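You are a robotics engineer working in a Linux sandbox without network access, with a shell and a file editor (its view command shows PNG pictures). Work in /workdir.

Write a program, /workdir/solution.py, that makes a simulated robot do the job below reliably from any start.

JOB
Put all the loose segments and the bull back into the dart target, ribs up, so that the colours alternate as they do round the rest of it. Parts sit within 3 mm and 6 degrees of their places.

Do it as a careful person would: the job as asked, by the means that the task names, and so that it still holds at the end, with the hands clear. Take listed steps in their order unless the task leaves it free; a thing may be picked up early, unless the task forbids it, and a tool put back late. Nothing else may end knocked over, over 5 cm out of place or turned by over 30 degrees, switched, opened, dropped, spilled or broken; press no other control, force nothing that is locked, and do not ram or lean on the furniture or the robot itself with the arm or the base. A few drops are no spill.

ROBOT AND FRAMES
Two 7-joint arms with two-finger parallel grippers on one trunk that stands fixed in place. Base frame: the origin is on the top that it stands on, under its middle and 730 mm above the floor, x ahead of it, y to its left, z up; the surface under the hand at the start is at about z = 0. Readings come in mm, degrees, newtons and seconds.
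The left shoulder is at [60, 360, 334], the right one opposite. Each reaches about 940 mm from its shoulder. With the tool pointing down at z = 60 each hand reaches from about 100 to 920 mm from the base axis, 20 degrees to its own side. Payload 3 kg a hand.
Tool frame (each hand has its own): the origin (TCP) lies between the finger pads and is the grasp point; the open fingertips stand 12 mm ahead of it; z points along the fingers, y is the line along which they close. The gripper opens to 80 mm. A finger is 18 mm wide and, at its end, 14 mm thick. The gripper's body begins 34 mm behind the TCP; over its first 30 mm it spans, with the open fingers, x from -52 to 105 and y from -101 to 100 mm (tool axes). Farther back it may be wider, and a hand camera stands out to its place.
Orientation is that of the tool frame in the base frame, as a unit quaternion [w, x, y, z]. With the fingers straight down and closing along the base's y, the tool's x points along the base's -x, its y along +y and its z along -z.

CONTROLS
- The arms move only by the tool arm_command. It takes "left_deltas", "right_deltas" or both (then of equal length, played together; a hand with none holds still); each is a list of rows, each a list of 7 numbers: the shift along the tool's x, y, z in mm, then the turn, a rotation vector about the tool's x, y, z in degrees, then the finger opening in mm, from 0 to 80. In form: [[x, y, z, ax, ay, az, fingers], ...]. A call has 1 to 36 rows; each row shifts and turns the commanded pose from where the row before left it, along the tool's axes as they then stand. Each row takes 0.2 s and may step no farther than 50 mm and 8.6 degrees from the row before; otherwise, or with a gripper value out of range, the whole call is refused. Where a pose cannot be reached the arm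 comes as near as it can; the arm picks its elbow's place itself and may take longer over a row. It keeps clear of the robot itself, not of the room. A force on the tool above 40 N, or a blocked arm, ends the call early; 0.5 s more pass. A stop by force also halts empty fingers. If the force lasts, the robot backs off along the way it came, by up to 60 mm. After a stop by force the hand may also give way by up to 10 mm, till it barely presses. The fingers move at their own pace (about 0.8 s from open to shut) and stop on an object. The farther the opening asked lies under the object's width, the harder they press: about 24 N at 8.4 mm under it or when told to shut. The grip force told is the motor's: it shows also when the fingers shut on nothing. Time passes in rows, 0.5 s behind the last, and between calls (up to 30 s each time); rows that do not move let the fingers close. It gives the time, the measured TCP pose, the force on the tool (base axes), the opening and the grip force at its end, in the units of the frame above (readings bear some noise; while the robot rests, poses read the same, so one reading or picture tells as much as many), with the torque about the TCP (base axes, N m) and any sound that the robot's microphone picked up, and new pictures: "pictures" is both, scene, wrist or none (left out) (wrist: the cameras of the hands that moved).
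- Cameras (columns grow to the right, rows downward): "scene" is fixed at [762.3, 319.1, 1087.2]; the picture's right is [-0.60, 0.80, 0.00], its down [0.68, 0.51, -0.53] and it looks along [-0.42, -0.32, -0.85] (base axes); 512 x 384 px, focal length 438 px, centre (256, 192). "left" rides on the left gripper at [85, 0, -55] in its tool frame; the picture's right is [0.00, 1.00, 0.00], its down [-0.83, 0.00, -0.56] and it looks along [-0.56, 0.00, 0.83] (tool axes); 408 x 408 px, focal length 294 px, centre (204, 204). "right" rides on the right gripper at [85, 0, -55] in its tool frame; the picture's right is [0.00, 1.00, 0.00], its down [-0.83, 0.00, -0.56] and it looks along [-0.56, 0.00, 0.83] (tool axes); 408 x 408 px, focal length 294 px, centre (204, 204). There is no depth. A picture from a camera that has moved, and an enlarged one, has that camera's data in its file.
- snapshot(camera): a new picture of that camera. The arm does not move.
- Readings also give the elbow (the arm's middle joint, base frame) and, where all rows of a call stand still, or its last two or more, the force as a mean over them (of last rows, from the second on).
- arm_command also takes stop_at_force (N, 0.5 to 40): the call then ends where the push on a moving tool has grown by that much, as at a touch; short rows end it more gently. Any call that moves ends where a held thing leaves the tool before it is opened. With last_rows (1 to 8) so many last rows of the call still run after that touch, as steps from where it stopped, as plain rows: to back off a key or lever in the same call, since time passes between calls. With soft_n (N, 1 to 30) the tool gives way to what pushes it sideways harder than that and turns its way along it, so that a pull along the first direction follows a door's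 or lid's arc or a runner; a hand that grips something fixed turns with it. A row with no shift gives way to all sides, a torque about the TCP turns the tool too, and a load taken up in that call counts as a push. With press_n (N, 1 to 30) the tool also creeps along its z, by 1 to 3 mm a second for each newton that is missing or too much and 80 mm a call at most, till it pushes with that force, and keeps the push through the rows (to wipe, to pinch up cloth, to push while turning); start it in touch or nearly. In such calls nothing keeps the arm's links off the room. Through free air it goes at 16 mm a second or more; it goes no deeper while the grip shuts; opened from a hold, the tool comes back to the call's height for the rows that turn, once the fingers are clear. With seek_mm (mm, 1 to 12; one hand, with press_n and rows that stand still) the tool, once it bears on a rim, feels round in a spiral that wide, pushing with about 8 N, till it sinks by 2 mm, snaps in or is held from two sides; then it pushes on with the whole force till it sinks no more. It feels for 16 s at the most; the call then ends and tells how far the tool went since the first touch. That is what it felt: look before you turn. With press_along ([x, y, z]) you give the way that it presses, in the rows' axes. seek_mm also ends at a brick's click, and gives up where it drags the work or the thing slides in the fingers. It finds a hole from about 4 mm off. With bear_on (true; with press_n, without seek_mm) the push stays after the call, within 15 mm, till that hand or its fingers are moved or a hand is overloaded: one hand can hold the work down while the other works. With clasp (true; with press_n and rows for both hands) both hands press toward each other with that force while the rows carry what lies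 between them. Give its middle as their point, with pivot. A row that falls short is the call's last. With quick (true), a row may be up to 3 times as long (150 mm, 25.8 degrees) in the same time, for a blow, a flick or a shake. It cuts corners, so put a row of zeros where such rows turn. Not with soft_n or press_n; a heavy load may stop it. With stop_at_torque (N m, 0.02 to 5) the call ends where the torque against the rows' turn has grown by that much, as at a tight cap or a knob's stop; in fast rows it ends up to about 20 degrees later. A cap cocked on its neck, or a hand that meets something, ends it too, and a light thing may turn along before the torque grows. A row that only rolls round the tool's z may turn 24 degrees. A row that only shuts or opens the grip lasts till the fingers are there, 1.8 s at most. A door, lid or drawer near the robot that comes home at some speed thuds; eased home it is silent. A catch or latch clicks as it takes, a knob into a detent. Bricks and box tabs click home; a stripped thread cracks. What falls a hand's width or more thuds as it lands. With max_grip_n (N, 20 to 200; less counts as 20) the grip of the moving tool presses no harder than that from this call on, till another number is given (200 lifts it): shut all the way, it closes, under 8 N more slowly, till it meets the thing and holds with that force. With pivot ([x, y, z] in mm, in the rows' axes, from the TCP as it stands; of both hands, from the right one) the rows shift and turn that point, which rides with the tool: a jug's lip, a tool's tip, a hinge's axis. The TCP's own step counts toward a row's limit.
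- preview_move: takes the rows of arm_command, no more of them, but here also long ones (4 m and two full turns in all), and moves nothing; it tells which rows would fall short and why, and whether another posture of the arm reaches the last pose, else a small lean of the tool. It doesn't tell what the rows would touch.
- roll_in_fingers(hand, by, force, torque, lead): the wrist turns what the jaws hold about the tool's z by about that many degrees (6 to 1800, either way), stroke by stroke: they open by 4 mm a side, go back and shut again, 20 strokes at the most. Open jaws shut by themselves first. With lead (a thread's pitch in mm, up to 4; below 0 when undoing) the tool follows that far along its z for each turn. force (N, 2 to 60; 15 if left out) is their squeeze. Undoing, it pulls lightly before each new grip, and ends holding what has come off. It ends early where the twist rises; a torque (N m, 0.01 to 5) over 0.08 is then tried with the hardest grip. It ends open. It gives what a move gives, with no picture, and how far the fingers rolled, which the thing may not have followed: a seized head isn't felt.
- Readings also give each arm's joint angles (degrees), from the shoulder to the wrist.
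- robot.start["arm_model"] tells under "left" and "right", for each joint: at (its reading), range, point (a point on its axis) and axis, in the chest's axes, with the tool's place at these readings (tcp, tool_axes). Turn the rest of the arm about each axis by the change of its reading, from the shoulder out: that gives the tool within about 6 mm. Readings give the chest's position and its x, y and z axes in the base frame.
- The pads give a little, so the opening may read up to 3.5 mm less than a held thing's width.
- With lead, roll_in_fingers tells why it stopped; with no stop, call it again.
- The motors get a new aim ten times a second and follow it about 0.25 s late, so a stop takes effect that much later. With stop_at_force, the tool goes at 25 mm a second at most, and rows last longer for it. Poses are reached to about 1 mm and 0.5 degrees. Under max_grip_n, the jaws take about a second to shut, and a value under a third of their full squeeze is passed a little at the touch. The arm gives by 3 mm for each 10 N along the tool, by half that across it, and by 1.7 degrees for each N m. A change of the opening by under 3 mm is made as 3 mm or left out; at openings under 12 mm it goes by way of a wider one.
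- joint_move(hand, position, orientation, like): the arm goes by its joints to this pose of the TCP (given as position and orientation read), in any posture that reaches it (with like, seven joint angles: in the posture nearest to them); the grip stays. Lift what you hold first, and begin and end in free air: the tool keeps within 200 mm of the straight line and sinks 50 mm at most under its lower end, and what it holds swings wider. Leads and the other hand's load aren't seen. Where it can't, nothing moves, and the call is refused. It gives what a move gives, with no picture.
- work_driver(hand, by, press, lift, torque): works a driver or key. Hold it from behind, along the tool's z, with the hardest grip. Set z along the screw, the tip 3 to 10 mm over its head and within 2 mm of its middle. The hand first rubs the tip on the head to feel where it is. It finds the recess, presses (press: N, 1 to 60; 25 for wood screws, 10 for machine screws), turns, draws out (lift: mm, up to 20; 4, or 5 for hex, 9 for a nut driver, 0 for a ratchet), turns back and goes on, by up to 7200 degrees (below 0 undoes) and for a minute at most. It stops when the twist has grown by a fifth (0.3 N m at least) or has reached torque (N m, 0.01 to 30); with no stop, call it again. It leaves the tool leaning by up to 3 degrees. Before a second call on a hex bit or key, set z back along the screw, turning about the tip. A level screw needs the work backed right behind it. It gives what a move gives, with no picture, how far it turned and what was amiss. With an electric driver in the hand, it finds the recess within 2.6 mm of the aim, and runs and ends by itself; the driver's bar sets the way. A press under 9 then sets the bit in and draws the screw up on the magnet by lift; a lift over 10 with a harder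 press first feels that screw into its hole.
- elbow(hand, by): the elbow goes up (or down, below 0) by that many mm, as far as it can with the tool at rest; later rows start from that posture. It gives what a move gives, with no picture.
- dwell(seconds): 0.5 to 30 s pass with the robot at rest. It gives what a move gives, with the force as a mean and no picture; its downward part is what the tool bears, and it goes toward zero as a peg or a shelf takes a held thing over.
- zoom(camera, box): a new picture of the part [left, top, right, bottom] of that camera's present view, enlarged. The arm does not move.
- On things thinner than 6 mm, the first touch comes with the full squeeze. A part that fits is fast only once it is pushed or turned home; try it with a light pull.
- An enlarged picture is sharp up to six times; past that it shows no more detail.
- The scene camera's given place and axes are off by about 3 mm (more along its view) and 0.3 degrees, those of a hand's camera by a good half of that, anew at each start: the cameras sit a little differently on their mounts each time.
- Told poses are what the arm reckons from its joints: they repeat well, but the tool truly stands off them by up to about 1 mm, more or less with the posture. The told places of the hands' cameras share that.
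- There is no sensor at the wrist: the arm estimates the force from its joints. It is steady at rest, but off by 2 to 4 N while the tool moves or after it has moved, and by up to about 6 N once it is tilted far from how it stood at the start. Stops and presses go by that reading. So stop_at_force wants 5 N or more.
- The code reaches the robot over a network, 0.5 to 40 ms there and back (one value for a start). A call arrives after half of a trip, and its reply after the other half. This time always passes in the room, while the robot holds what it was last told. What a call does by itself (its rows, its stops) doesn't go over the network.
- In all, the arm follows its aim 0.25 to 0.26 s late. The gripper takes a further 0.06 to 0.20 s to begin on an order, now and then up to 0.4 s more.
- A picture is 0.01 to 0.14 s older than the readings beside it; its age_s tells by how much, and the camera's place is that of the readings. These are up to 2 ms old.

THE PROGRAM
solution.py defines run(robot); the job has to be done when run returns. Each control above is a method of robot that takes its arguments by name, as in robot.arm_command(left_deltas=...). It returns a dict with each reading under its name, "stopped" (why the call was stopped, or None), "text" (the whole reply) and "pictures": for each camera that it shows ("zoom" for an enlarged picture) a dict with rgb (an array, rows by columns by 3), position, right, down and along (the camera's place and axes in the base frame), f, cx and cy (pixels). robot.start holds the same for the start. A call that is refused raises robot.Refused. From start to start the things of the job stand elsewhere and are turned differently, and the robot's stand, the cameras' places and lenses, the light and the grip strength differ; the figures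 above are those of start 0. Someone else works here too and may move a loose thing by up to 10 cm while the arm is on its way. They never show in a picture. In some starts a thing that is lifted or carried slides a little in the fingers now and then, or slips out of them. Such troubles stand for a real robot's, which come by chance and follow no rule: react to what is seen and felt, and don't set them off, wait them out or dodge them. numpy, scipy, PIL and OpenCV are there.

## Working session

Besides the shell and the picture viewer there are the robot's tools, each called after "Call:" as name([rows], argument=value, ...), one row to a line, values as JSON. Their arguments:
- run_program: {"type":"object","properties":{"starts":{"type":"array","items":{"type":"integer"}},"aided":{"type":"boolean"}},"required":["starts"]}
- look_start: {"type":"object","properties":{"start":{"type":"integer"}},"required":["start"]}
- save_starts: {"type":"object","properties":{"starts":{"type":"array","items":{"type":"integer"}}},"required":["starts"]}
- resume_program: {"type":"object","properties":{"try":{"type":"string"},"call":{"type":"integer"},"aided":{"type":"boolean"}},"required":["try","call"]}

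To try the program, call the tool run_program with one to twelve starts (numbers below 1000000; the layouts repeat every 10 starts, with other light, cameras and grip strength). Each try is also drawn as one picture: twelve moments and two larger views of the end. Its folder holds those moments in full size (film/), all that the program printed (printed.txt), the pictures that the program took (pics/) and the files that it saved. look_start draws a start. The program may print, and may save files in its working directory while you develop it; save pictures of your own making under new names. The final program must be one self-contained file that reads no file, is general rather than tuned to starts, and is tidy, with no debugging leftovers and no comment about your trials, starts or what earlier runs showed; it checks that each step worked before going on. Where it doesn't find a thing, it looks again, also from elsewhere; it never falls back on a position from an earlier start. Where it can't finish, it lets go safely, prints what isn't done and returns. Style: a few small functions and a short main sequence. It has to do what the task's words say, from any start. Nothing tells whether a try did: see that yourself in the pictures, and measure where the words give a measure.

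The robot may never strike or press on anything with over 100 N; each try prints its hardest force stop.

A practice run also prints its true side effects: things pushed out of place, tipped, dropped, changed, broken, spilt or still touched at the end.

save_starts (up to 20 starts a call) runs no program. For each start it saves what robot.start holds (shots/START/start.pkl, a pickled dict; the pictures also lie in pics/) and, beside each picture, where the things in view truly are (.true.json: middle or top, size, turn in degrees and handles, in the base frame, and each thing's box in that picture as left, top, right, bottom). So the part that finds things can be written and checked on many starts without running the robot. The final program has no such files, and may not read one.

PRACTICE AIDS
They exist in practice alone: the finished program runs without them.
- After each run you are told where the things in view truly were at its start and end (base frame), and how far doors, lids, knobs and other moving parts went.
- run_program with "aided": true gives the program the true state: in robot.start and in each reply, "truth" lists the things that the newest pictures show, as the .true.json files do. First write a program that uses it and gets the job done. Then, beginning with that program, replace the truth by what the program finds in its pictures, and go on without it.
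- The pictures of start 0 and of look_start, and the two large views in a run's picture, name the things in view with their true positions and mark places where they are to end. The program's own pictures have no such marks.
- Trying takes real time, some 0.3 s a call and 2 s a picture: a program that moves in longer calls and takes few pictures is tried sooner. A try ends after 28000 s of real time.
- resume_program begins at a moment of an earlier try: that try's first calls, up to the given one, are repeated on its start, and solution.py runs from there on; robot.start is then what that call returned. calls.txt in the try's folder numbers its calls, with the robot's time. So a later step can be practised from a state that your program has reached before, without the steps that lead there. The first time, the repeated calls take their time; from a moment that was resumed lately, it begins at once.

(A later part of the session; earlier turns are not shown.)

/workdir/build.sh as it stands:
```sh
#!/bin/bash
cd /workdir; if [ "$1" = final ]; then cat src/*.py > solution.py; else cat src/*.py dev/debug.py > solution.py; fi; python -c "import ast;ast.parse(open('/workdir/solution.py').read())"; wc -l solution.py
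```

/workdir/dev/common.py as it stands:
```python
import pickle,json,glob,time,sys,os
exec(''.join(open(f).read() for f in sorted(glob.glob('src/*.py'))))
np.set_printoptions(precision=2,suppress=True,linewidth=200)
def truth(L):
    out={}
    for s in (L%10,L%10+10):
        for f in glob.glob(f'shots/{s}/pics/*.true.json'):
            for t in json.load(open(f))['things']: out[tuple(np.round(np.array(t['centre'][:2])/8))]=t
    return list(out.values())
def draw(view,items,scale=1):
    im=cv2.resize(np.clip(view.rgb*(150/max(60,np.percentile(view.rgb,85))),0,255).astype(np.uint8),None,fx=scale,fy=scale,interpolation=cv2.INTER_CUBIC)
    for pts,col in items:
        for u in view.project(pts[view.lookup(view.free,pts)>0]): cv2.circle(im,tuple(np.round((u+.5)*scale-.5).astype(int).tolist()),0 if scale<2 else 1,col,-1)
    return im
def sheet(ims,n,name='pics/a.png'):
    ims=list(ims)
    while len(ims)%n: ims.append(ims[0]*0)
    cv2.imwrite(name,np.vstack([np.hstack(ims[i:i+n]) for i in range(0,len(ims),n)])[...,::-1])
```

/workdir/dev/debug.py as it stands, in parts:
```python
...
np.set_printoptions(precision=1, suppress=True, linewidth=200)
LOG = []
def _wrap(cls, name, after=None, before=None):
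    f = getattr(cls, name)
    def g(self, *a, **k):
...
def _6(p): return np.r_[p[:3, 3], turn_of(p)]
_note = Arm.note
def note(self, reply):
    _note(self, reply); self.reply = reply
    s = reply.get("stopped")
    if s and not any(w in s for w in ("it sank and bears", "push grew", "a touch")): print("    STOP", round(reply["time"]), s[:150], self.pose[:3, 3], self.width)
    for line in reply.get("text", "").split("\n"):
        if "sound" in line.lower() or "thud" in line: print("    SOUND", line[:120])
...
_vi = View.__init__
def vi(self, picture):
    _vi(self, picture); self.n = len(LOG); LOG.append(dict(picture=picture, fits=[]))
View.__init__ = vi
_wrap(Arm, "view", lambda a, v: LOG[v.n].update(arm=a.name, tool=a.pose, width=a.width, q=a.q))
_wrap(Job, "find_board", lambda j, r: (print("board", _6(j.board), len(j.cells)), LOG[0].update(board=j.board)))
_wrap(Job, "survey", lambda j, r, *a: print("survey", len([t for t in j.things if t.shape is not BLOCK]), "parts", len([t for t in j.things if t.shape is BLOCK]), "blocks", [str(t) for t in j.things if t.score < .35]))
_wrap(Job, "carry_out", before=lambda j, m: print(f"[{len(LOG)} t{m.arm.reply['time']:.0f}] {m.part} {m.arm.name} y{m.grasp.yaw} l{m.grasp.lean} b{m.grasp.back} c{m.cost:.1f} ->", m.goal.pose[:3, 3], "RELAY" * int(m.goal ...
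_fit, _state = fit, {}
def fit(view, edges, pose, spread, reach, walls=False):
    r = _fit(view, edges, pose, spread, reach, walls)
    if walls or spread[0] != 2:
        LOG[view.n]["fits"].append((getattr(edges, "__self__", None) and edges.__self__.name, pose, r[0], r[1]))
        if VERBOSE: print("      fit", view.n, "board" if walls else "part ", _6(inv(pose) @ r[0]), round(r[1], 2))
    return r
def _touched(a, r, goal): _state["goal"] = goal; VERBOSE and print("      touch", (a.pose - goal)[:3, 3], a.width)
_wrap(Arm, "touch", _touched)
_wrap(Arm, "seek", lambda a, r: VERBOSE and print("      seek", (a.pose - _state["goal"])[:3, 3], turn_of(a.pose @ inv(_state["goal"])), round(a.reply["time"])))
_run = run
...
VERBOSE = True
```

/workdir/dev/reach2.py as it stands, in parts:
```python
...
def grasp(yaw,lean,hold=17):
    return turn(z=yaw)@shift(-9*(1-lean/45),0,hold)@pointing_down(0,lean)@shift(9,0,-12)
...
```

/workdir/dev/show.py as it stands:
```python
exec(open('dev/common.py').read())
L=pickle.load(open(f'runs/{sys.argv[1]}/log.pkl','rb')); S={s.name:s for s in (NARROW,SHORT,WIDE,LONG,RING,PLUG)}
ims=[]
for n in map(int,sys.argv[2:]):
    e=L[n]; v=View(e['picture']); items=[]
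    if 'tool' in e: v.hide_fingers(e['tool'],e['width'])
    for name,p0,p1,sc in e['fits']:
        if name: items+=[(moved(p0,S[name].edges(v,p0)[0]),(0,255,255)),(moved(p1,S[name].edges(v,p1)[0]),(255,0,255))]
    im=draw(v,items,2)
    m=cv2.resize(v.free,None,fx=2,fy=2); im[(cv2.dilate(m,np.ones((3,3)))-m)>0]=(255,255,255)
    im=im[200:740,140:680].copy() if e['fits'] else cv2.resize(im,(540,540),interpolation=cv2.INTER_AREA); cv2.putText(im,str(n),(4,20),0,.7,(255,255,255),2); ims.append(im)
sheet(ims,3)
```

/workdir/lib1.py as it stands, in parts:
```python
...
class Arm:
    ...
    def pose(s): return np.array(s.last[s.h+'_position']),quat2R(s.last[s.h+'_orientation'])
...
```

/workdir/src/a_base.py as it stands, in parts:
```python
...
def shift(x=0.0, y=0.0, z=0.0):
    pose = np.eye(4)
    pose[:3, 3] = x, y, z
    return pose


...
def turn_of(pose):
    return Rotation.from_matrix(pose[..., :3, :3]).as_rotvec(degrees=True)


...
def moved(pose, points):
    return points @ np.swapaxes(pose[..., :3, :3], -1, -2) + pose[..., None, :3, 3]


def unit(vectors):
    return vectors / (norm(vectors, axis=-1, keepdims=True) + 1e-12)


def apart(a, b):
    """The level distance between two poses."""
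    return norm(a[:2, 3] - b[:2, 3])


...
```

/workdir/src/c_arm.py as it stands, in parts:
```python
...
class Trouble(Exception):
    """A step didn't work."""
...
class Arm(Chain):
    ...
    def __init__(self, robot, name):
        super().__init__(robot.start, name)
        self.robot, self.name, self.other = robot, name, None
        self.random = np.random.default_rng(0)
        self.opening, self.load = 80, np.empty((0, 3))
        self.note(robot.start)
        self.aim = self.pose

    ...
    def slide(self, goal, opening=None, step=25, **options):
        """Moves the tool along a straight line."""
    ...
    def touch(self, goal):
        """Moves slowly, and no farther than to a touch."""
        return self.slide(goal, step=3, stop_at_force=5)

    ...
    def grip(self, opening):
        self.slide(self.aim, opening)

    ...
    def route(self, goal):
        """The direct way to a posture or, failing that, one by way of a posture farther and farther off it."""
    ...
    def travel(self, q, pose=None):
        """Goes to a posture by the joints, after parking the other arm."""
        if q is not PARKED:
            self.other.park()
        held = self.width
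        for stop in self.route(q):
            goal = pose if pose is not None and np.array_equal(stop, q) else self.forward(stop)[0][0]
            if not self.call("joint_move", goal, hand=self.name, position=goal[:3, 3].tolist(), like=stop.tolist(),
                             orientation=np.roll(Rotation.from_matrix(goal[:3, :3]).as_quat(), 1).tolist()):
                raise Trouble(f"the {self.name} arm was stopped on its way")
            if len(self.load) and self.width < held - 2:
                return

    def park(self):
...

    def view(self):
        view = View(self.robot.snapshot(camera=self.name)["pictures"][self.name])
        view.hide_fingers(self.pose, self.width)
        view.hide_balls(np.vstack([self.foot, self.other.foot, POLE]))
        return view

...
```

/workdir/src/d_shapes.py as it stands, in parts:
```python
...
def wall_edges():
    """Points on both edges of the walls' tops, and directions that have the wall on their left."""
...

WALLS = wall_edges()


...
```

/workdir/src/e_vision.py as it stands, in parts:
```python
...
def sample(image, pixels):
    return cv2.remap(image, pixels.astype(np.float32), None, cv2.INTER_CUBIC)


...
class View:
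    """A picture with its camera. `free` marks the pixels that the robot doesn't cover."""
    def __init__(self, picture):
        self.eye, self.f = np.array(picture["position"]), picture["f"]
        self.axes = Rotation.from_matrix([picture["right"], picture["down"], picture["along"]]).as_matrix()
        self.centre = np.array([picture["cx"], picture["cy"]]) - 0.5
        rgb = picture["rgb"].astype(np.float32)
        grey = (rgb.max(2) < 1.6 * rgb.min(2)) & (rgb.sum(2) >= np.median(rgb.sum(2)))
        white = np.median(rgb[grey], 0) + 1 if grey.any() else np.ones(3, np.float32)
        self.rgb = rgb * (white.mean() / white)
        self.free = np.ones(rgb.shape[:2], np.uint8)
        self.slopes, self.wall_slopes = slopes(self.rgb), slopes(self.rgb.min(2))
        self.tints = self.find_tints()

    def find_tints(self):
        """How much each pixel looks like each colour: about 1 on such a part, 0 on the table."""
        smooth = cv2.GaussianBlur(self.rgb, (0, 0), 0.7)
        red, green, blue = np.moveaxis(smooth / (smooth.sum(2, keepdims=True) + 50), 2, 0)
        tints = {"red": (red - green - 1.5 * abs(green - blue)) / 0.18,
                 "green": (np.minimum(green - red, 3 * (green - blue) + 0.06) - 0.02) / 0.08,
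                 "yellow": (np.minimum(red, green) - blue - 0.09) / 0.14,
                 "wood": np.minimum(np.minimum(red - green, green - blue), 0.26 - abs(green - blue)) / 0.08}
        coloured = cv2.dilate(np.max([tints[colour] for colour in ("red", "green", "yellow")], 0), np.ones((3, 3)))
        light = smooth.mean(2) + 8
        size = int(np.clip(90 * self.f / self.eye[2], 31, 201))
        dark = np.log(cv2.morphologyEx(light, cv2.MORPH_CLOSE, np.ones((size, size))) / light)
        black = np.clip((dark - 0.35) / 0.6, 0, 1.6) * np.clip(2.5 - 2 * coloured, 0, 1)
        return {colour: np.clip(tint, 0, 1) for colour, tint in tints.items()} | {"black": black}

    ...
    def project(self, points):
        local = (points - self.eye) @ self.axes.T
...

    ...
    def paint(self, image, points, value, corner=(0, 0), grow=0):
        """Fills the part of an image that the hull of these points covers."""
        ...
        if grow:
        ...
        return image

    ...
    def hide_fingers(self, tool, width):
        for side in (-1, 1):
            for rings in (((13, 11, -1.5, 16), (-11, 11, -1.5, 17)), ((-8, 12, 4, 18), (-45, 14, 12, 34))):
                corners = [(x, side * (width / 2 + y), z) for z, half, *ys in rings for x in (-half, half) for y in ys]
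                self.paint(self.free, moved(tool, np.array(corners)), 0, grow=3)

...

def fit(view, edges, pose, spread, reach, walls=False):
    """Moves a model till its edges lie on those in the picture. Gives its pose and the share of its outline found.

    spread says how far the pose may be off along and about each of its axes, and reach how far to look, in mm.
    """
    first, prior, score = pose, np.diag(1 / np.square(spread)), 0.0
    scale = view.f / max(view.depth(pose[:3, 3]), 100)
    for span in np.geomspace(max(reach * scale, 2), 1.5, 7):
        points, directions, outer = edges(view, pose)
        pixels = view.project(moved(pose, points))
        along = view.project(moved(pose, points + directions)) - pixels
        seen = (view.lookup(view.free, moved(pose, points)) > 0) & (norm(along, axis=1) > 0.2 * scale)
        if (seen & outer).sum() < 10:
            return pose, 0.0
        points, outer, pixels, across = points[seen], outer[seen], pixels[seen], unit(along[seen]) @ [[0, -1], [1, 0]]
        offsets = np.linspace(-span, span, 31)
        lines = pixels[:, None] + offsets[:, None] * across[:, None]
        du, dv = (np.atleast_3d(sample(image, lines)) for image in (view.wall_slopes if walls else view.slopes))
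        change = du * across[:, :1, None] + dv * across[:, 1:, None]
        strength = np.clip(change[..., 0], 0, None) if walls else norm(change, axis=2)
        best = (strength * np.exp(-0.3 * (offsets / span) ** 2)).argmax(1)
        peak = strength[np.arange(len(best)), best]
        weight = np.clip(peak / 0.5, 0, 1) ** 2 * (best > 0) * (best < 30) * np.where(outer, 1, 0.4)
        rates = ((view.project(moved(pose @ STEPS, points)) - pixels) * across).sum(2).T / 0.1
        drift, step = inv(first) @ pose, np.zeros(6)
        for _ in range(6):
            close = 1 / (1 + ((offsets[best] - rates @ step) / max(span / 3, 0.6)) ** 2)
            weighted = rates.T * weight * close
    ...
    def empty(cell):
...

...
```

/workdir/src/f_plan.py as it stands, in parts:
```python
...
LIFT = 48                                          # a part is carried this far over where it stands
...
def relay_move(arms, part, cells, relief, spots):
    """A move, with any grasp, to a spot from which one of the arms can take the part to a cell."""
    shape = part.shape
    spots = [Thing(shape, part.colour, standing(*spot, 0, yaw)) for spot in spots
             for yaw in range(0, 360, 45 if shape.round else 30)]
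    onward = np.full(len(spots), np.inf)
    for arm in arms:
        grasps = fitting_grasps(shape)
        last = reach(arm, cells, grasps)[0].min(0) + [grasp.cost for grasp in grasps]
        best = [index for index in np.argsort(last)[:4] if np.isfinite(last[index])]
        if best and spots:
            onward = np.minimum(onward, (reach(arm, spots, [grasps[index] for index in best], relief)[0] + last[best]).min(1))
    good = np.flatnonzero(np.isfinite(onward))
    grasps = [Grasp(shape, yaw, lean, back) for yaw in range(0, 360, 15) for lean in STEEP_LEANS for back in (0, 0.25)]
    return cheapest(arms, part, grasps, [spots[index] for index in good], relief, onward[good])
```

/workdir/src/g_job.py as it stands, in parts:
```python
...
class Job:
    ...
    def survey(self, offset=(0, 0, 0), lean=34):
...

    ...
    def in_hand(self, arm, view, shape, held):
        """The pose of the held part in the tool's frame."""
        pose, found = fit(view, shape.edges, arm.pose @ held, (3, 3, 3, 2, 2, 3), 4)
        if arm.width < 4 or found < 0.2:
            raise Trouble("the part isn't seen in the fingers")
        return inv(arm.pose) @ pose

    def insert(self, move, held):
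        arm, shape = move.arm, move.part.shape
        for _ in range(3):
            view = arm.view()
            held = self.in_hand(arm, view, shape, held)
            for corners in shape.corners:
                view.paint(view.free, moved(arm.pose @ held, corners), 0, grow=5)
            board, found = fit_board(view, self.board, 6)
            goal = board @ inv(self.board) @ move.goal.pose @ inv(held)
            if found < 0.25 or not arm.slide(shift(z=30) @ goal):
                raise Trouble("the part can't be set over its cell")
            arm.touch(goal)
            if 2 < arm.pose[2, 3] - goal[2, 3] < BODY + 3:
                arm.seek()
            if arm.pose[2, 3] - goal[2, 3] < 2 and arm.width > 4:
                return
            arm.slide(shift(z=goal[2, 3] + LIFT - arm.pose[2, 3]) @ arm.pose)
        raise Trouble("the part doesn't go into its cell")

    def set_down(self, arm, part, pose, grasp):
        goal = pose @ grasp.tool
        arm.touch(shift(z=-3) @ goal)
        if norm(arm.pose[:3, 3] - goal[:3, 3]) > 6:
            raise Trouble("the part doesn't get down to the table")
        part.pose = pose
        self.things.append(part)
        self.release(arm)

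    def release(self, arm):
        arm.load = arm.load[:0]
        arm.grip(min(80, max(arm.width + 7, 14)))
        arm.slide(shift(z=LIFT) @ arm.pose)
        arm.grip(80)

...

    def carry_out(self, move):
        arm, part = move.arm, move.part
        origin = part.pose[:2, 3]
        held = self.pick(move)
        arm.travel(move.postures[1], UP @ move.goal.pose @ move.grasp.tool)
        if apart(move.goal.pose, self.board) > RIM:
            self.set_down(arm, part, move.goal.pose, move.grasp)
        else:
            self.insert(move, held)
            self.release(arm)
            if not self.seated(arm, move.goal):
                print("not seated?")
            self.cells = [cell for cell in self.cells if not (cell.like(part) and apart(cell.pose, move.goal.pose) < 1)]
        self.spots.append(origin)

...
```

View /workdir/pics/a.png

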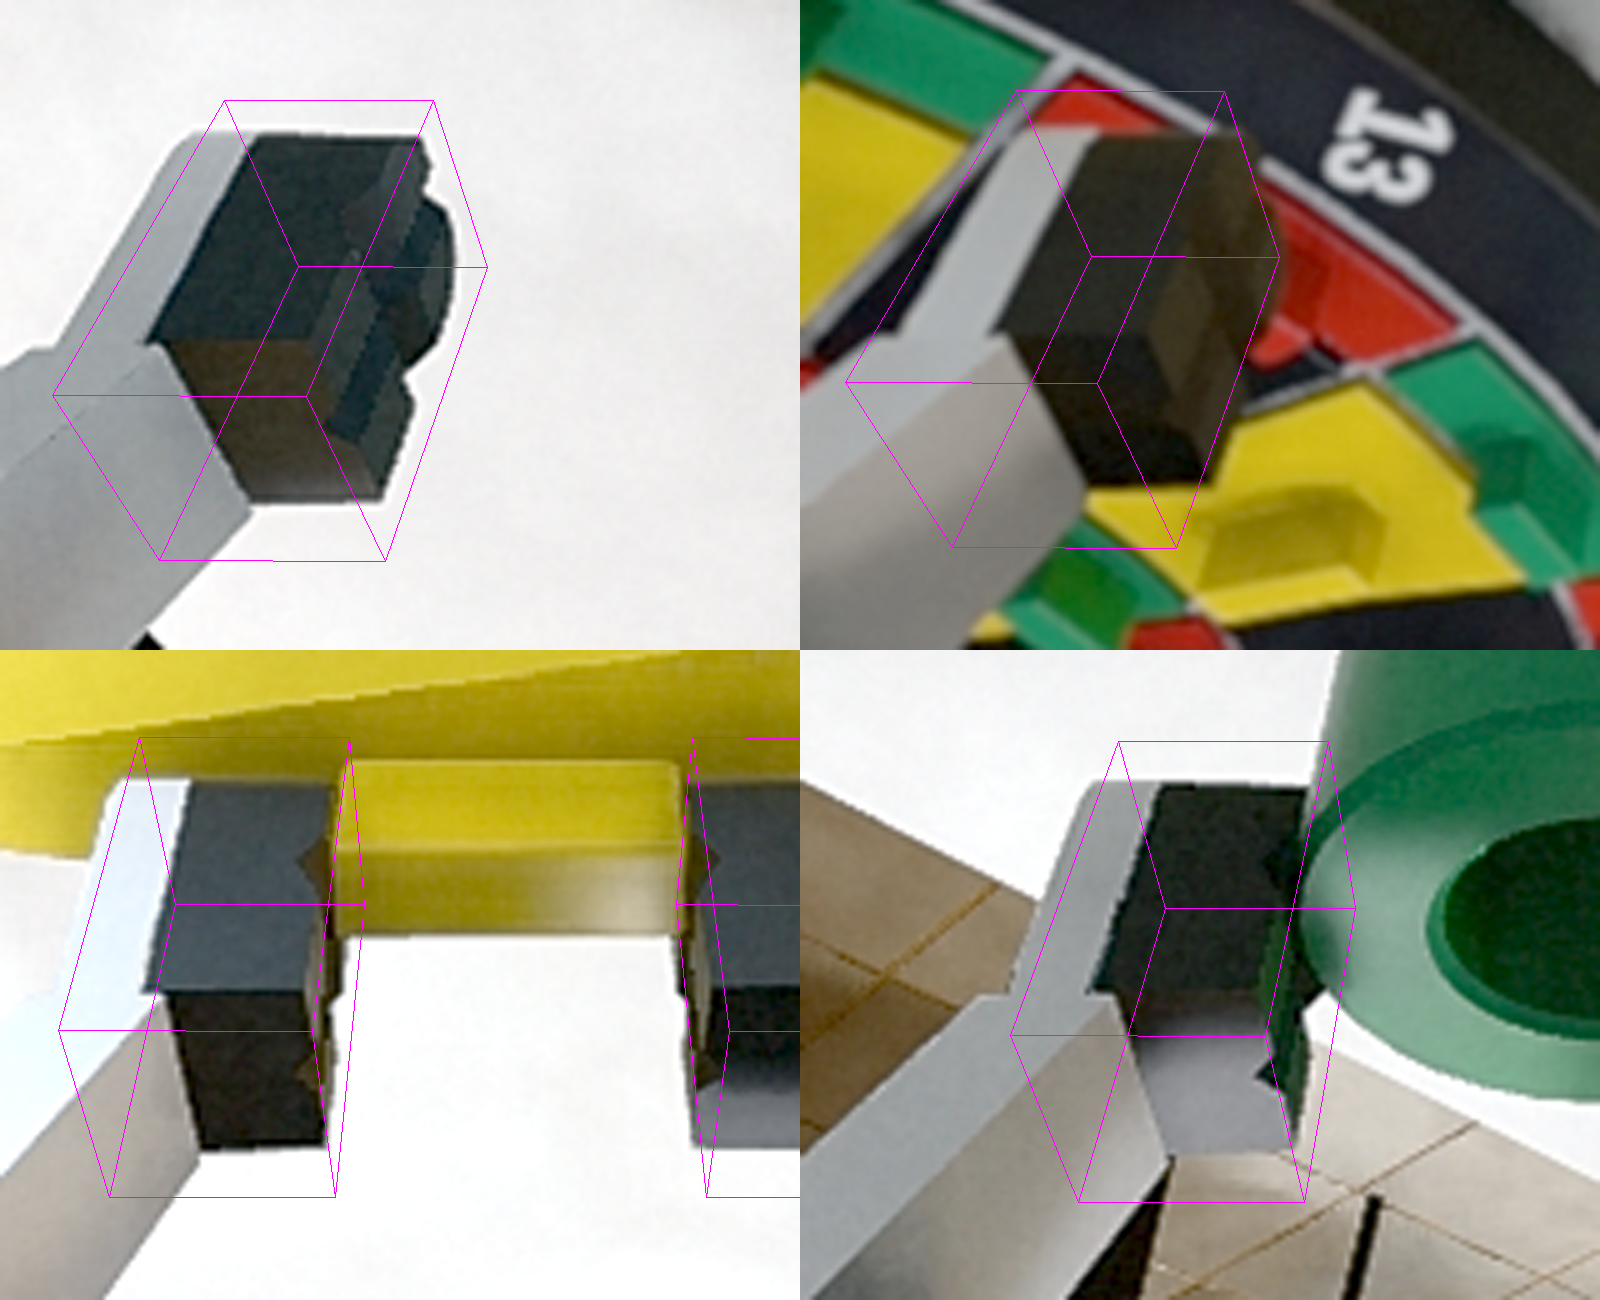

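```bash
cd /workdir; cat > dev/pads.py <<'E'
exec(open('dev/common.py').read())
L=pickle.load(open('runs/012_start0/log.pkl','rb')); e=L[14]; v=View(e['picture']); T=e['tool']
def back(u,x):
    px=np.array(u)/5-.5+(0,260); r=np.r_[(px-v.centre)/v.f,1]@v.axes; Ti=inv(T); o=moved(Ti,v.eye[None])[0]; r=Ti[:3,:3]@r; return o+r*(x-o[0])/r[0]
for u,x in (((252,133),8.75),((420,136),8.75),((147,342),8.75),((163,343),8.75),((305,340),8.75),((250,503),-8.75),((383,500),-8.75),((190,133),8.75),((60,345),8.75)): print(back(u,x))
views=[]
for s in range(10,20):
    P=pickle.load(open(f'runs/011_start{s}/survey.pkl','rb')); d=pickle.load(open(f'shots/{s}/start.pkl','rb')); P.pop('scene')
    for k,(p,ql,qr) in P.items():
        h='left' if k[1]>0 else 'right'; v=View(p)
        p0=d['pictures'][h]; v0=View(p0); T0=shift(*d[h+'_position']); T0[:3,:3]=Rotation.from_quat(np.roll(d[h+'_orientation'],-1)).as_matrix()
        def cam(v): C=shift(*v.eye); C[:3,:3]=v.axes.T; return C
        M=inv(T0)@cam(v0); views.append((s,h,v,cam(v)@inv(M)))
    print(s,M[:3,3],M[:3,2],v.f)
pickle.dump([(s,h,v.__dict__,T) for s,h,v,T in views],open('/tmp/views.pkl','wb'))
E
python dev/pads.py
```

```text
[  8.75 -51.11   9.44]
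[  8.75 -40.01   9.23]
[  8.75 -50.56  -5.6 ]
[  8.75 -49.61  -5.66]
[  8.75 -41.59  -5.45]
[ -8.75 -49.82  -5.54]
[ -8.75 -41.4   -5.32]
[  8.75 -55.17   9.43]
[  8.75 -55.42  -5.81]
10 [ 84.8  -0.5 -55. ] [-0.56  0.    0.83] 293.8
11 [ 85.12   0.77 -55.06] [-0.56 -0.    0.83] 293.8
12 [ 85.2    0.23 -55.3 ] [-0.56  0.    0.83] 293.8
13 [ 84.5   0.6 -55.3] [-0.56 -0.    0.83] 293.8
14 [ 84.9   0.6 -55.3] [-0.56  0.    0.83] 293.8
15 [ 85.19  -0.79 -55.27] [-0.56 -0.    0.83] 293.8
16 [ 84.5  -0.2 -55.1] [-0.56  0.    0.83] 293.8
17 [ 85.3  -0.8 -55.4] [-0.56 -0.    0.83] 293.8
18 [ 85.3   0.5 -55.3] [-0.56  0.    0.83] 293.8
19 [ 85.5   0.7 -55.2] [-0.56  0.    0.83] 293.8
```

```bash
cd /workdir; cat > dev/t.py <<'E'
exec(open('dev/common.py').read())
L=pickle.load(open('runs/012_start0/log.pkl','rb'))
for h in ('left','right'):
    M=np.array([np.r_[moved(inv(e['tool']),np.array(e['picture']['position'])[None])[0],e['tool'][:3,:3].T@e['picture']['along']*100,e['tool'][:3,:3].T@e['picture']['right']*100] for e in L if e.get('arm')==h])
    print(M.mean(0),M.std(0)); print(M[:6])
E
python dev/t.py
```

```text
[ 85.12  -0.02 -55.34 -56.26   0.03  82.67   0.04 100.    -0.01] [0.21 0.18 0.19 0.09 0.16 0.06 0.09 0.   0.16]
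[[ 85.26   0.   -55.44 -56.15  -0.11  82.75  -0.06 100.     0.11]
 [ 85.25   0.12 -55.43 -56.2   -0.26  82.71  -0.14 100.     0.22]
 [ 85.52  -0.05 -55.56 -56.31  -0.19  82.64  -0.03 100.     0.2 ]
 [ 84.92  -0.14 -55.69 -56.34  -0.14  82.62  -0.03 100.     0.15]
 [ 85.43   0.04 -55.58 -56.3   -0.04  82.65   0.2   99.99   0.2 ]
 [ 84.91  -0.26 -55.48 -56.36   0.06  82.6    0.12  99.99   0.01]]
[ 84.95  -0.23 -55.21 -56.19  -0.08  82.72   0.02 100.     0.11] [0.32 0.41 0.22 0.12 0.12 0.08 0.1  0.   0.12]
[[ 84.89  -0.38 -55.28 -56.22  -0.1   82.7   -0.05 100.     0.08]
 [ 84.95   0.25 -55.54 -56.4   -0.02  82.58   0.05  99.99   0.04]
 [ 84.52  -0.08 -55.5  -56.31   0.02  82.65   0.08 100.     0.02]
 [ 84.78  -0.29 -55.14 -56.28  -0.08  82.66  -0.06 100.     0.07]
 [ 85.16  -0.79 -55.38 -56.14  -0.13  82.76   0.14 100.     0.25]
 [ 84.88  -0.52 -55.11 -56.08  -0.07  82.79   0.14 100.     0.18]]
```

```bash
cd /workdir; cat > dev/pads2.py <<'E'
exec(open('dev/common.py').read())
V=[]
for s,h,dd,T in pickle.load(open('/tmp/views.pkl','rb')):
    v=View.__new__(View); v.__dict__=dd; C=shift(*v.eye); C[:3,:3]=v.axes.T
    M=shift(85,0,-55.25); M[:3,:3]=Rotation.from_matrix(np.transpose([[0,1,0],[-.827,0,-.562],[-.562,0,.827]])).as_matrix(); V.append((s,h,v,C@inv(M)))
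def model(X,zt,zb,y1,y2,y3):
    ends=np.array([[(-X,41,zb),(-X,y1-1,zb)],[(-X+1,y1,zb),(X-1,y1,zb)],[(X,y2,zb+1),(X,y3,zt-1)],[(X,y3-1,zt),(X,41,zt)]])
    pts=np.linspace(ends[:,0],ends[:,1],8).reshape(-1,3); d=np.tile(unit(ends[:,1]-ends[:,0]),(8,1))
    return np.vstack([pts*[1,-1,1],pts]),np.vstack([d*[1,-1,1],-d]),np.ones(64,bool)
p=np.array([8.75,9.3,-5.5,48.8,49.6,50.1])
for it in range(3):
    E=model(*p); R={}; res=[]
    for s,h,v,T in V:
        P,sc=fit(v,lambda *_:E,T,(3,3,3,.2,.2,.2),4,walls=True); D=inv(T)@P; R.setdefault((s,h),[]).append(np.r_[D[:3,3],turn_of(D),sc])
        px=v.project(moved(P,E[0])); ac=unit(v.project(moved(P,E[0]+E[1]))-px)@[[0,-1],[1,0]]; o=np.linspace(-3,3,61)
        ln=px[:,None]+o[:,None]*ac[:,None]; ch=sum(sample(im,ln)*ac[:,i:i+1] for i,im in enumerate(v.wall_slopes)); 
        J=np.array([((v.project(moved(P,model(*(p+.1*e))[0]))-px)*ac).sum(1)/.1 for e in np.eye(6)]).T
        res.append(o[ch.argmax(1)])
    r=np.median(res,0); dp=np.linalg.solve(J.T@J+.3*np.eye(6),J.T@r); med=np.array([np.median(x,0) for x in R.values()])
    print(p,'resid',r[:32].reshape(8,4).mean(0),'mean',med.mean(0),'sd',med.std(0),'within',np.median([np.std(x,0) for x in R.values()],0),np.max([np.std(x,0) for x in R.values()],0)); p=p+dp
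print(med)
E
python dev/pads2.py
```

```text
[ 8.75  9.3  -5.5  48.8  49.6  50.1 ] resid [ 0.13  0.01 -0.21  0.24] mean [-0.4   0.38  0.29  0.01 -0.03 -0.01  0.83] sd [1.32 1.15 1.82 0.07 0.02 0.04 0.03] within [0.07 0.03 0.02 0.02 0.02 0.03 0.02] [0.09 0.04 0.05 0.04 0.02 0.05 0.04]
[ 8.79  9.36 -5.51 48.81 49.74 49.71] resid [ 0.08 -0.04  0.02  0.08] mean [-0.4   0.37  0.29  0.   -0.01 -0.    0.91] sd [1.31 1.15 1.82 0.07 0.02 0.04 0.02] within [0.05 0.03 0.02 0.01 0.01 0.03 0.03] [0.07 0.04 0.05 0.03 0.02 0.04 0.06]
[ 8.83  9.34 -5.5  48.82 49.73 49.65] resid [ 0.05 -0.05  0.04  0.03] mean [-0.4   0.37  0.29  0.    0.   -0.    0.91] sd [1.31 1.15 1.82 0.07 0.02 0.04 0.02] within [0.05 0.03 0.02 0.01 0.01 0.03 0.03] [0.07 0.04 0.05 0.03 0.02 0.04 0.06]
[[-2.01  1.13 -1.14  0.06 -0.03 -0.06  0.88]
 [ 0.8  -0.79  2.32  0.03  0.03 -0.    0.92]
 [ 0.81 -1.12 -2.66 -0.03 -0.01  0.03  0.94]
 [ 1.27  1.67 -1.7   0.01  0.02  0.01  0.91]
 [ 1.6   0.1  -3.43  0.16 -0.01 -0.11  0.88]
 [-1.44 -0.89  2.47  0.14  0.02 -0.08  0.93]
 [-2.16 -0.4  -0.82 -0.05 -0.05  0.02  0.85]
 [-1.    2.43  3.65 -0.01  0.02  0.02  0.91]
 [-1.4   2.19  0.97 -0.04  0.01 -0.    0.91]
 [-1.05  0.33  1.1  -0.02  0.04  0.02  0.88]
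 [-1.01  1.49 -1.07 -0.05 -0.01  0.01  0.89]
 [-1.08  0.84  0.1   0.07  0.01 -0.01  0.93]
 [-1.51  0.14  1.66 -0.01  0.    0.    0.89]
 [-1.35 -0.61  1.64  0.01 -0.02  0.01  0.95]
 [ 0.28 -0.4   1.07  0.01  0.02 -0.01  0.93]
 [ 0.17  1.57 -1.22 -0.05 -0.01  0.01  0.92]
 [-2.    1.84  2.14  0.   -0.01 -0.01  0.9 ]
 [ 1.81 -0.98 -0.93 -0.03 -0.01  0.05  0.9 ]
 [-0.45 -0.13  1.52 -0.17  0.    0.09  0.92]
 [ 1.77 -1.02  0.12  0.05 -0.01  0.01  0.93]]
```

```bash
cd /workdir; python - <<'E'
s=open('src/e_vision.py').read()
s=s.replace('''        self.eye, self.f = np.array(picture["position"]), picture["f"]
        self.axes = Rotation.from_matrix([picture["right"], picture["down"], picture["along"]]).as_matrix()
        self.centre = np.array([picture["cx"], picture["cy"]]) - 0.5
''','''        camera = shift(*picture["position"])
        camera[:3, :3] = Rotation.from_matrix([picture["right"], picture["down"], picture["along"]]).as_matrix().T
        self.place(camera)
        self.f, self.centre = picture["f"], np.array([picture["cx"], picture["cy"]]) - 0.5
''')
s=s.replace('''    def find_tints(self):''','''    def place(self, camera):
        self.camera, self.eye, self.axes = camera, camera[:3, 3], camera[:3, :3].T

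    def find_tints(self):''')
s=s.replace("(((13, 11, -1.5, 16), (-11, 11, -1.5, 17)), ((-8, 12, 4, 18), (-45, 14, 12, 34)))","(((9.5, 9, 0.5, 15), (-6, 9, 0.5, 15)), ((-5, 9, 8, 16), (-45, 12, 12, 32)))")
s=s.replace("self.paint(self.free, moved(tool, np.array(corners)), 0, grow=3)","self.paint(self.free, moved(tool, np.array(corners)), 0, grow=2)")
s=s.replace('''def fit(view, edges, pose, spread, reach, walls=False):
    """Moves a model till its edges lie on those in the picture. Gives its pose and the share of its outline found.

    spread says how far the pose may be off along and about each of its axes, and reach how far to look, in mm.
''','''def fit(view, edges, pose, spread, reach, signed=False):
    """Moves a model till its edges lie on those in the picture. Gives its pose and the share of its outline found.

    spread says how far the pose may be off along and about each of its axes, and reach how far to look, in mm.
    Signed edges have something pale on their left.
''')
s=s.replace("view.wall_slopes if walls else","view.pale_slopes if signed else").replace("None) if walls else","None) if signed else").replace("walls=True","signed=True").replace("self.wall_slopes","self.pale_slopes")
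open('src/e_vision.py','w').write(s)

s=open('src/d_shapes.py').read()
s=s.replace('''WALLS = wall_edges()
''','''def pad_edges():
    """The like for the dark pads of the wide open fingers, in the tool's frame."""
    ends = np.array([[(-8.8, 41, -5.5), (-8.8, 47.8, -5.5)], [(-7.8, 48.8, -5.5), (7.8, 48.8, -5.5)],
                     [(8.8, 49.7, -4.5), (8.8, 49.7, 8.3)], [(8.8, 48.7, 9.3), (8.8, 41, 9.3)]])
    points = np.linspace(ends[:, 0], ends[:, 1], 8).reshape(-1, 3)
    directions = np.tile(unit(ends[:, 1] - ends[:, 0]), (8, 1))
    return np.vstack([points * [1, -1, 1], points]), np.vstack([directions * [1, -1, 1], -directions]), np.ones(64, bool)


WALLS, PADS = wall_edges(), pad_edges()
''')
open('src/d_shapes.py','w').write(s)

s=open('src/c_arm.py').read()
s=s.replace('''        view.hide_fingers(self.pose, self.width)
''','''        if self.width > 79.5:
            pads, found = fit(view, lambda *_: PADS, self.pose, (3, 3, 3, 0.2, 0.2, 0.2), 4, signed=True)
            if found > 0.7 or not self.mounts:
                self.mounts.append(inv(pads) @ view.camera)
        if self.mounts:
            view.place(self.pose @ np.median(self.mounts, 0))
        view.hide_fingers(self.pose, self.width)
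''')
s=s.replace('''    def view(self):
''','''    def view(self):
        """A picture by the hand's camera, whose true place on the hand is told by where it sees the finger pads."""
''')
s=s.replace("self.opening, self.load = 80, np.empty((0, 3))","self.opening, self.load, self.mounts = 80, np.empty((0, 3)), []")
s=s.replace('''        """Goes to a posture by the joints, after parking the other arm."""''','''        """Goes to a posture by the joints, after parking the other arm. Short stages keep to the way that was checked."""''')
s=s.replace('''        held = self.width
        for stop in self.route(q):
''','''        stops = [self.q] + self.route(q)
        for stop in np.vstack([np.linspace(a, b, int(abs(b - a)[:6].max() / 35) + 2)[1:] for a, b in zip(stops, stops[1:])]):
''')
s=s.replace('''            if len(self.load) and self.width < held - 2:
                return
''','''            if len(self.load) and self.width < 4:
                raise Trouble("the part slipped out")
''')
open('src/c_arm.py','w').write(s)

s=open('src/g_job.py').read()
s=s.replace("arm.pose @ held, (3, 3, 3, 2, 2, 3), 4)","arm.pose @ held, (0.7, 0.7, 0.5, 0.5, 0.5, 1), 1.5)")
s=s.replace('''            held = self.in_hand(arm, view, shape, held)
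''','''            self.in_hand(arm, view, shape, held)
''')
s=s.replace("if arm.pose[2, 3] - goal[2, 3] < 2 and arm.width > 4:\n                return","if arm.pose[2, 3] - goal[2, 3] < 6 and arm.width > 4:\n                return")
a=s.index("    def release("); b=s.index("    def carry_out(")
s=s[:a]+'''    def release(self, arm, rise=LIFT, opening=80):
        arm.load = arm.load[:0]
        arm.grip(min(80, max(arm.width + 7, 14)))
        arm.slide(shift(z=rise) @ arm.pose)
        arm.grip(opening)

    def tamp(self, move):
        """Lets go of a part in its cell and presses on it with shut fingers, to feel whether it's home."""
        arm, home = move.arm, (move.goal.pose @ move.grasp.tool)[2, 3] + 9
        self.release(arm, 18, 0)
        arm.touch(shift(z=home - 6 - arm.pose[2, 3]) @ arm.pose)
        print("      tamp", round(arm.pose[2, 3] - home, 1))
        seated = arm.pose[2, 3] < home + 2
        arm.slide(shift(z=LIFT - 9) @ arm.pose)
        arm.grip(80)
        return seated

'''+s[b:]
s=s.replace('''            self.release(arm)
            if not self.seated(arm, move.goal):''','''            if not self.tamp(move):''')
open('src/g_job.py','w').write(s)

s=open('src/f_plan.py').read()
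s=s.replace('''    good = np.flatnonzero(np.isfinite(onward))
''','''    onward += [(apart(spot.pose, part.pose) + apart(spot.pose, cells[0].pose)) / 300 for spot in spots]
    good = np.flatnonzero(np.isfinite(onward))
''')
open('src/f_plan.py','w').write(s)

s=open('dev/debug.py').read()
s=s.replace("walls=False","signed=False").replace("reach, walls)","reach, signed)").replace("if walls or spread[0] != 2:","if spread[0] not in (2, 3):").replace('"board" if walls else','"board" if signed else')
s=s.replace('"push grew", "a touch"','"changed by as much"')
s=s.replace("width=a.width, q=a.q)","width=a.width, q=a.q, camera=v.camera)")
s=s.replace("print(\"      touch\", (a.pose - goal)[:3, 3], a.width)","print(\"      touch\", (a.pose - goal)[:3, 3], a.width, end='')")
s=s.replace('''if VERBOSE: print("      fit", view.n, "board" if signed else "part ", _6(inv(pose) @ r[0]), round(r[1], 2))''','''if VERBOSE: print("  fit", view.n, "board" if signed else "part", _6(inv(pose) @ r[0])[:3 if signed else 6], round(r[1], 2), end='')''')
s=s.replace('print(f"[{len(LOG)}','print(f"\\n[{len(LOG)}').replace('"      touch"','"  touch"').replace('''print("      seek", (a.pose - _state["goal"])[:3, 3], turn_of(a.pose @ inv(_state["goal"])), round(a.reply["time"]))''','''print("  SEEK", (a.pose - _state["goal"])[:3, 3], end='')''')
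s=s.replace('"RELAY" * int(m.goal.pose[2, 3] < 3))','"RELAY" * int(m.goal.pose[2, 3] < 3), "call", _calls[0])')
s=s.replace("LOG = []\n","LOG = []\n_calls = [0]\n").replace("    _note(self, reply); self.reply = reply\n","    _note(self, reply); self.reply = reply; _calls[0] += reply is not self.robot.start\n").replace("    _vi(self, picture); self.n","    _calls[0] += 1; _vi(self, picture); self.n")
open('dev/debug.py','w').write(s)
s=open('dev/show.py').read()
s=s.replace("    if 'tool' in e: v.hide","    if 'camera' in e: v.place(e['camera'])\n    if 'tool' in e: v.hide")
open('dev/show.py','w').write(s)
E
./build.sh
```

```text
1085 solution.py
```

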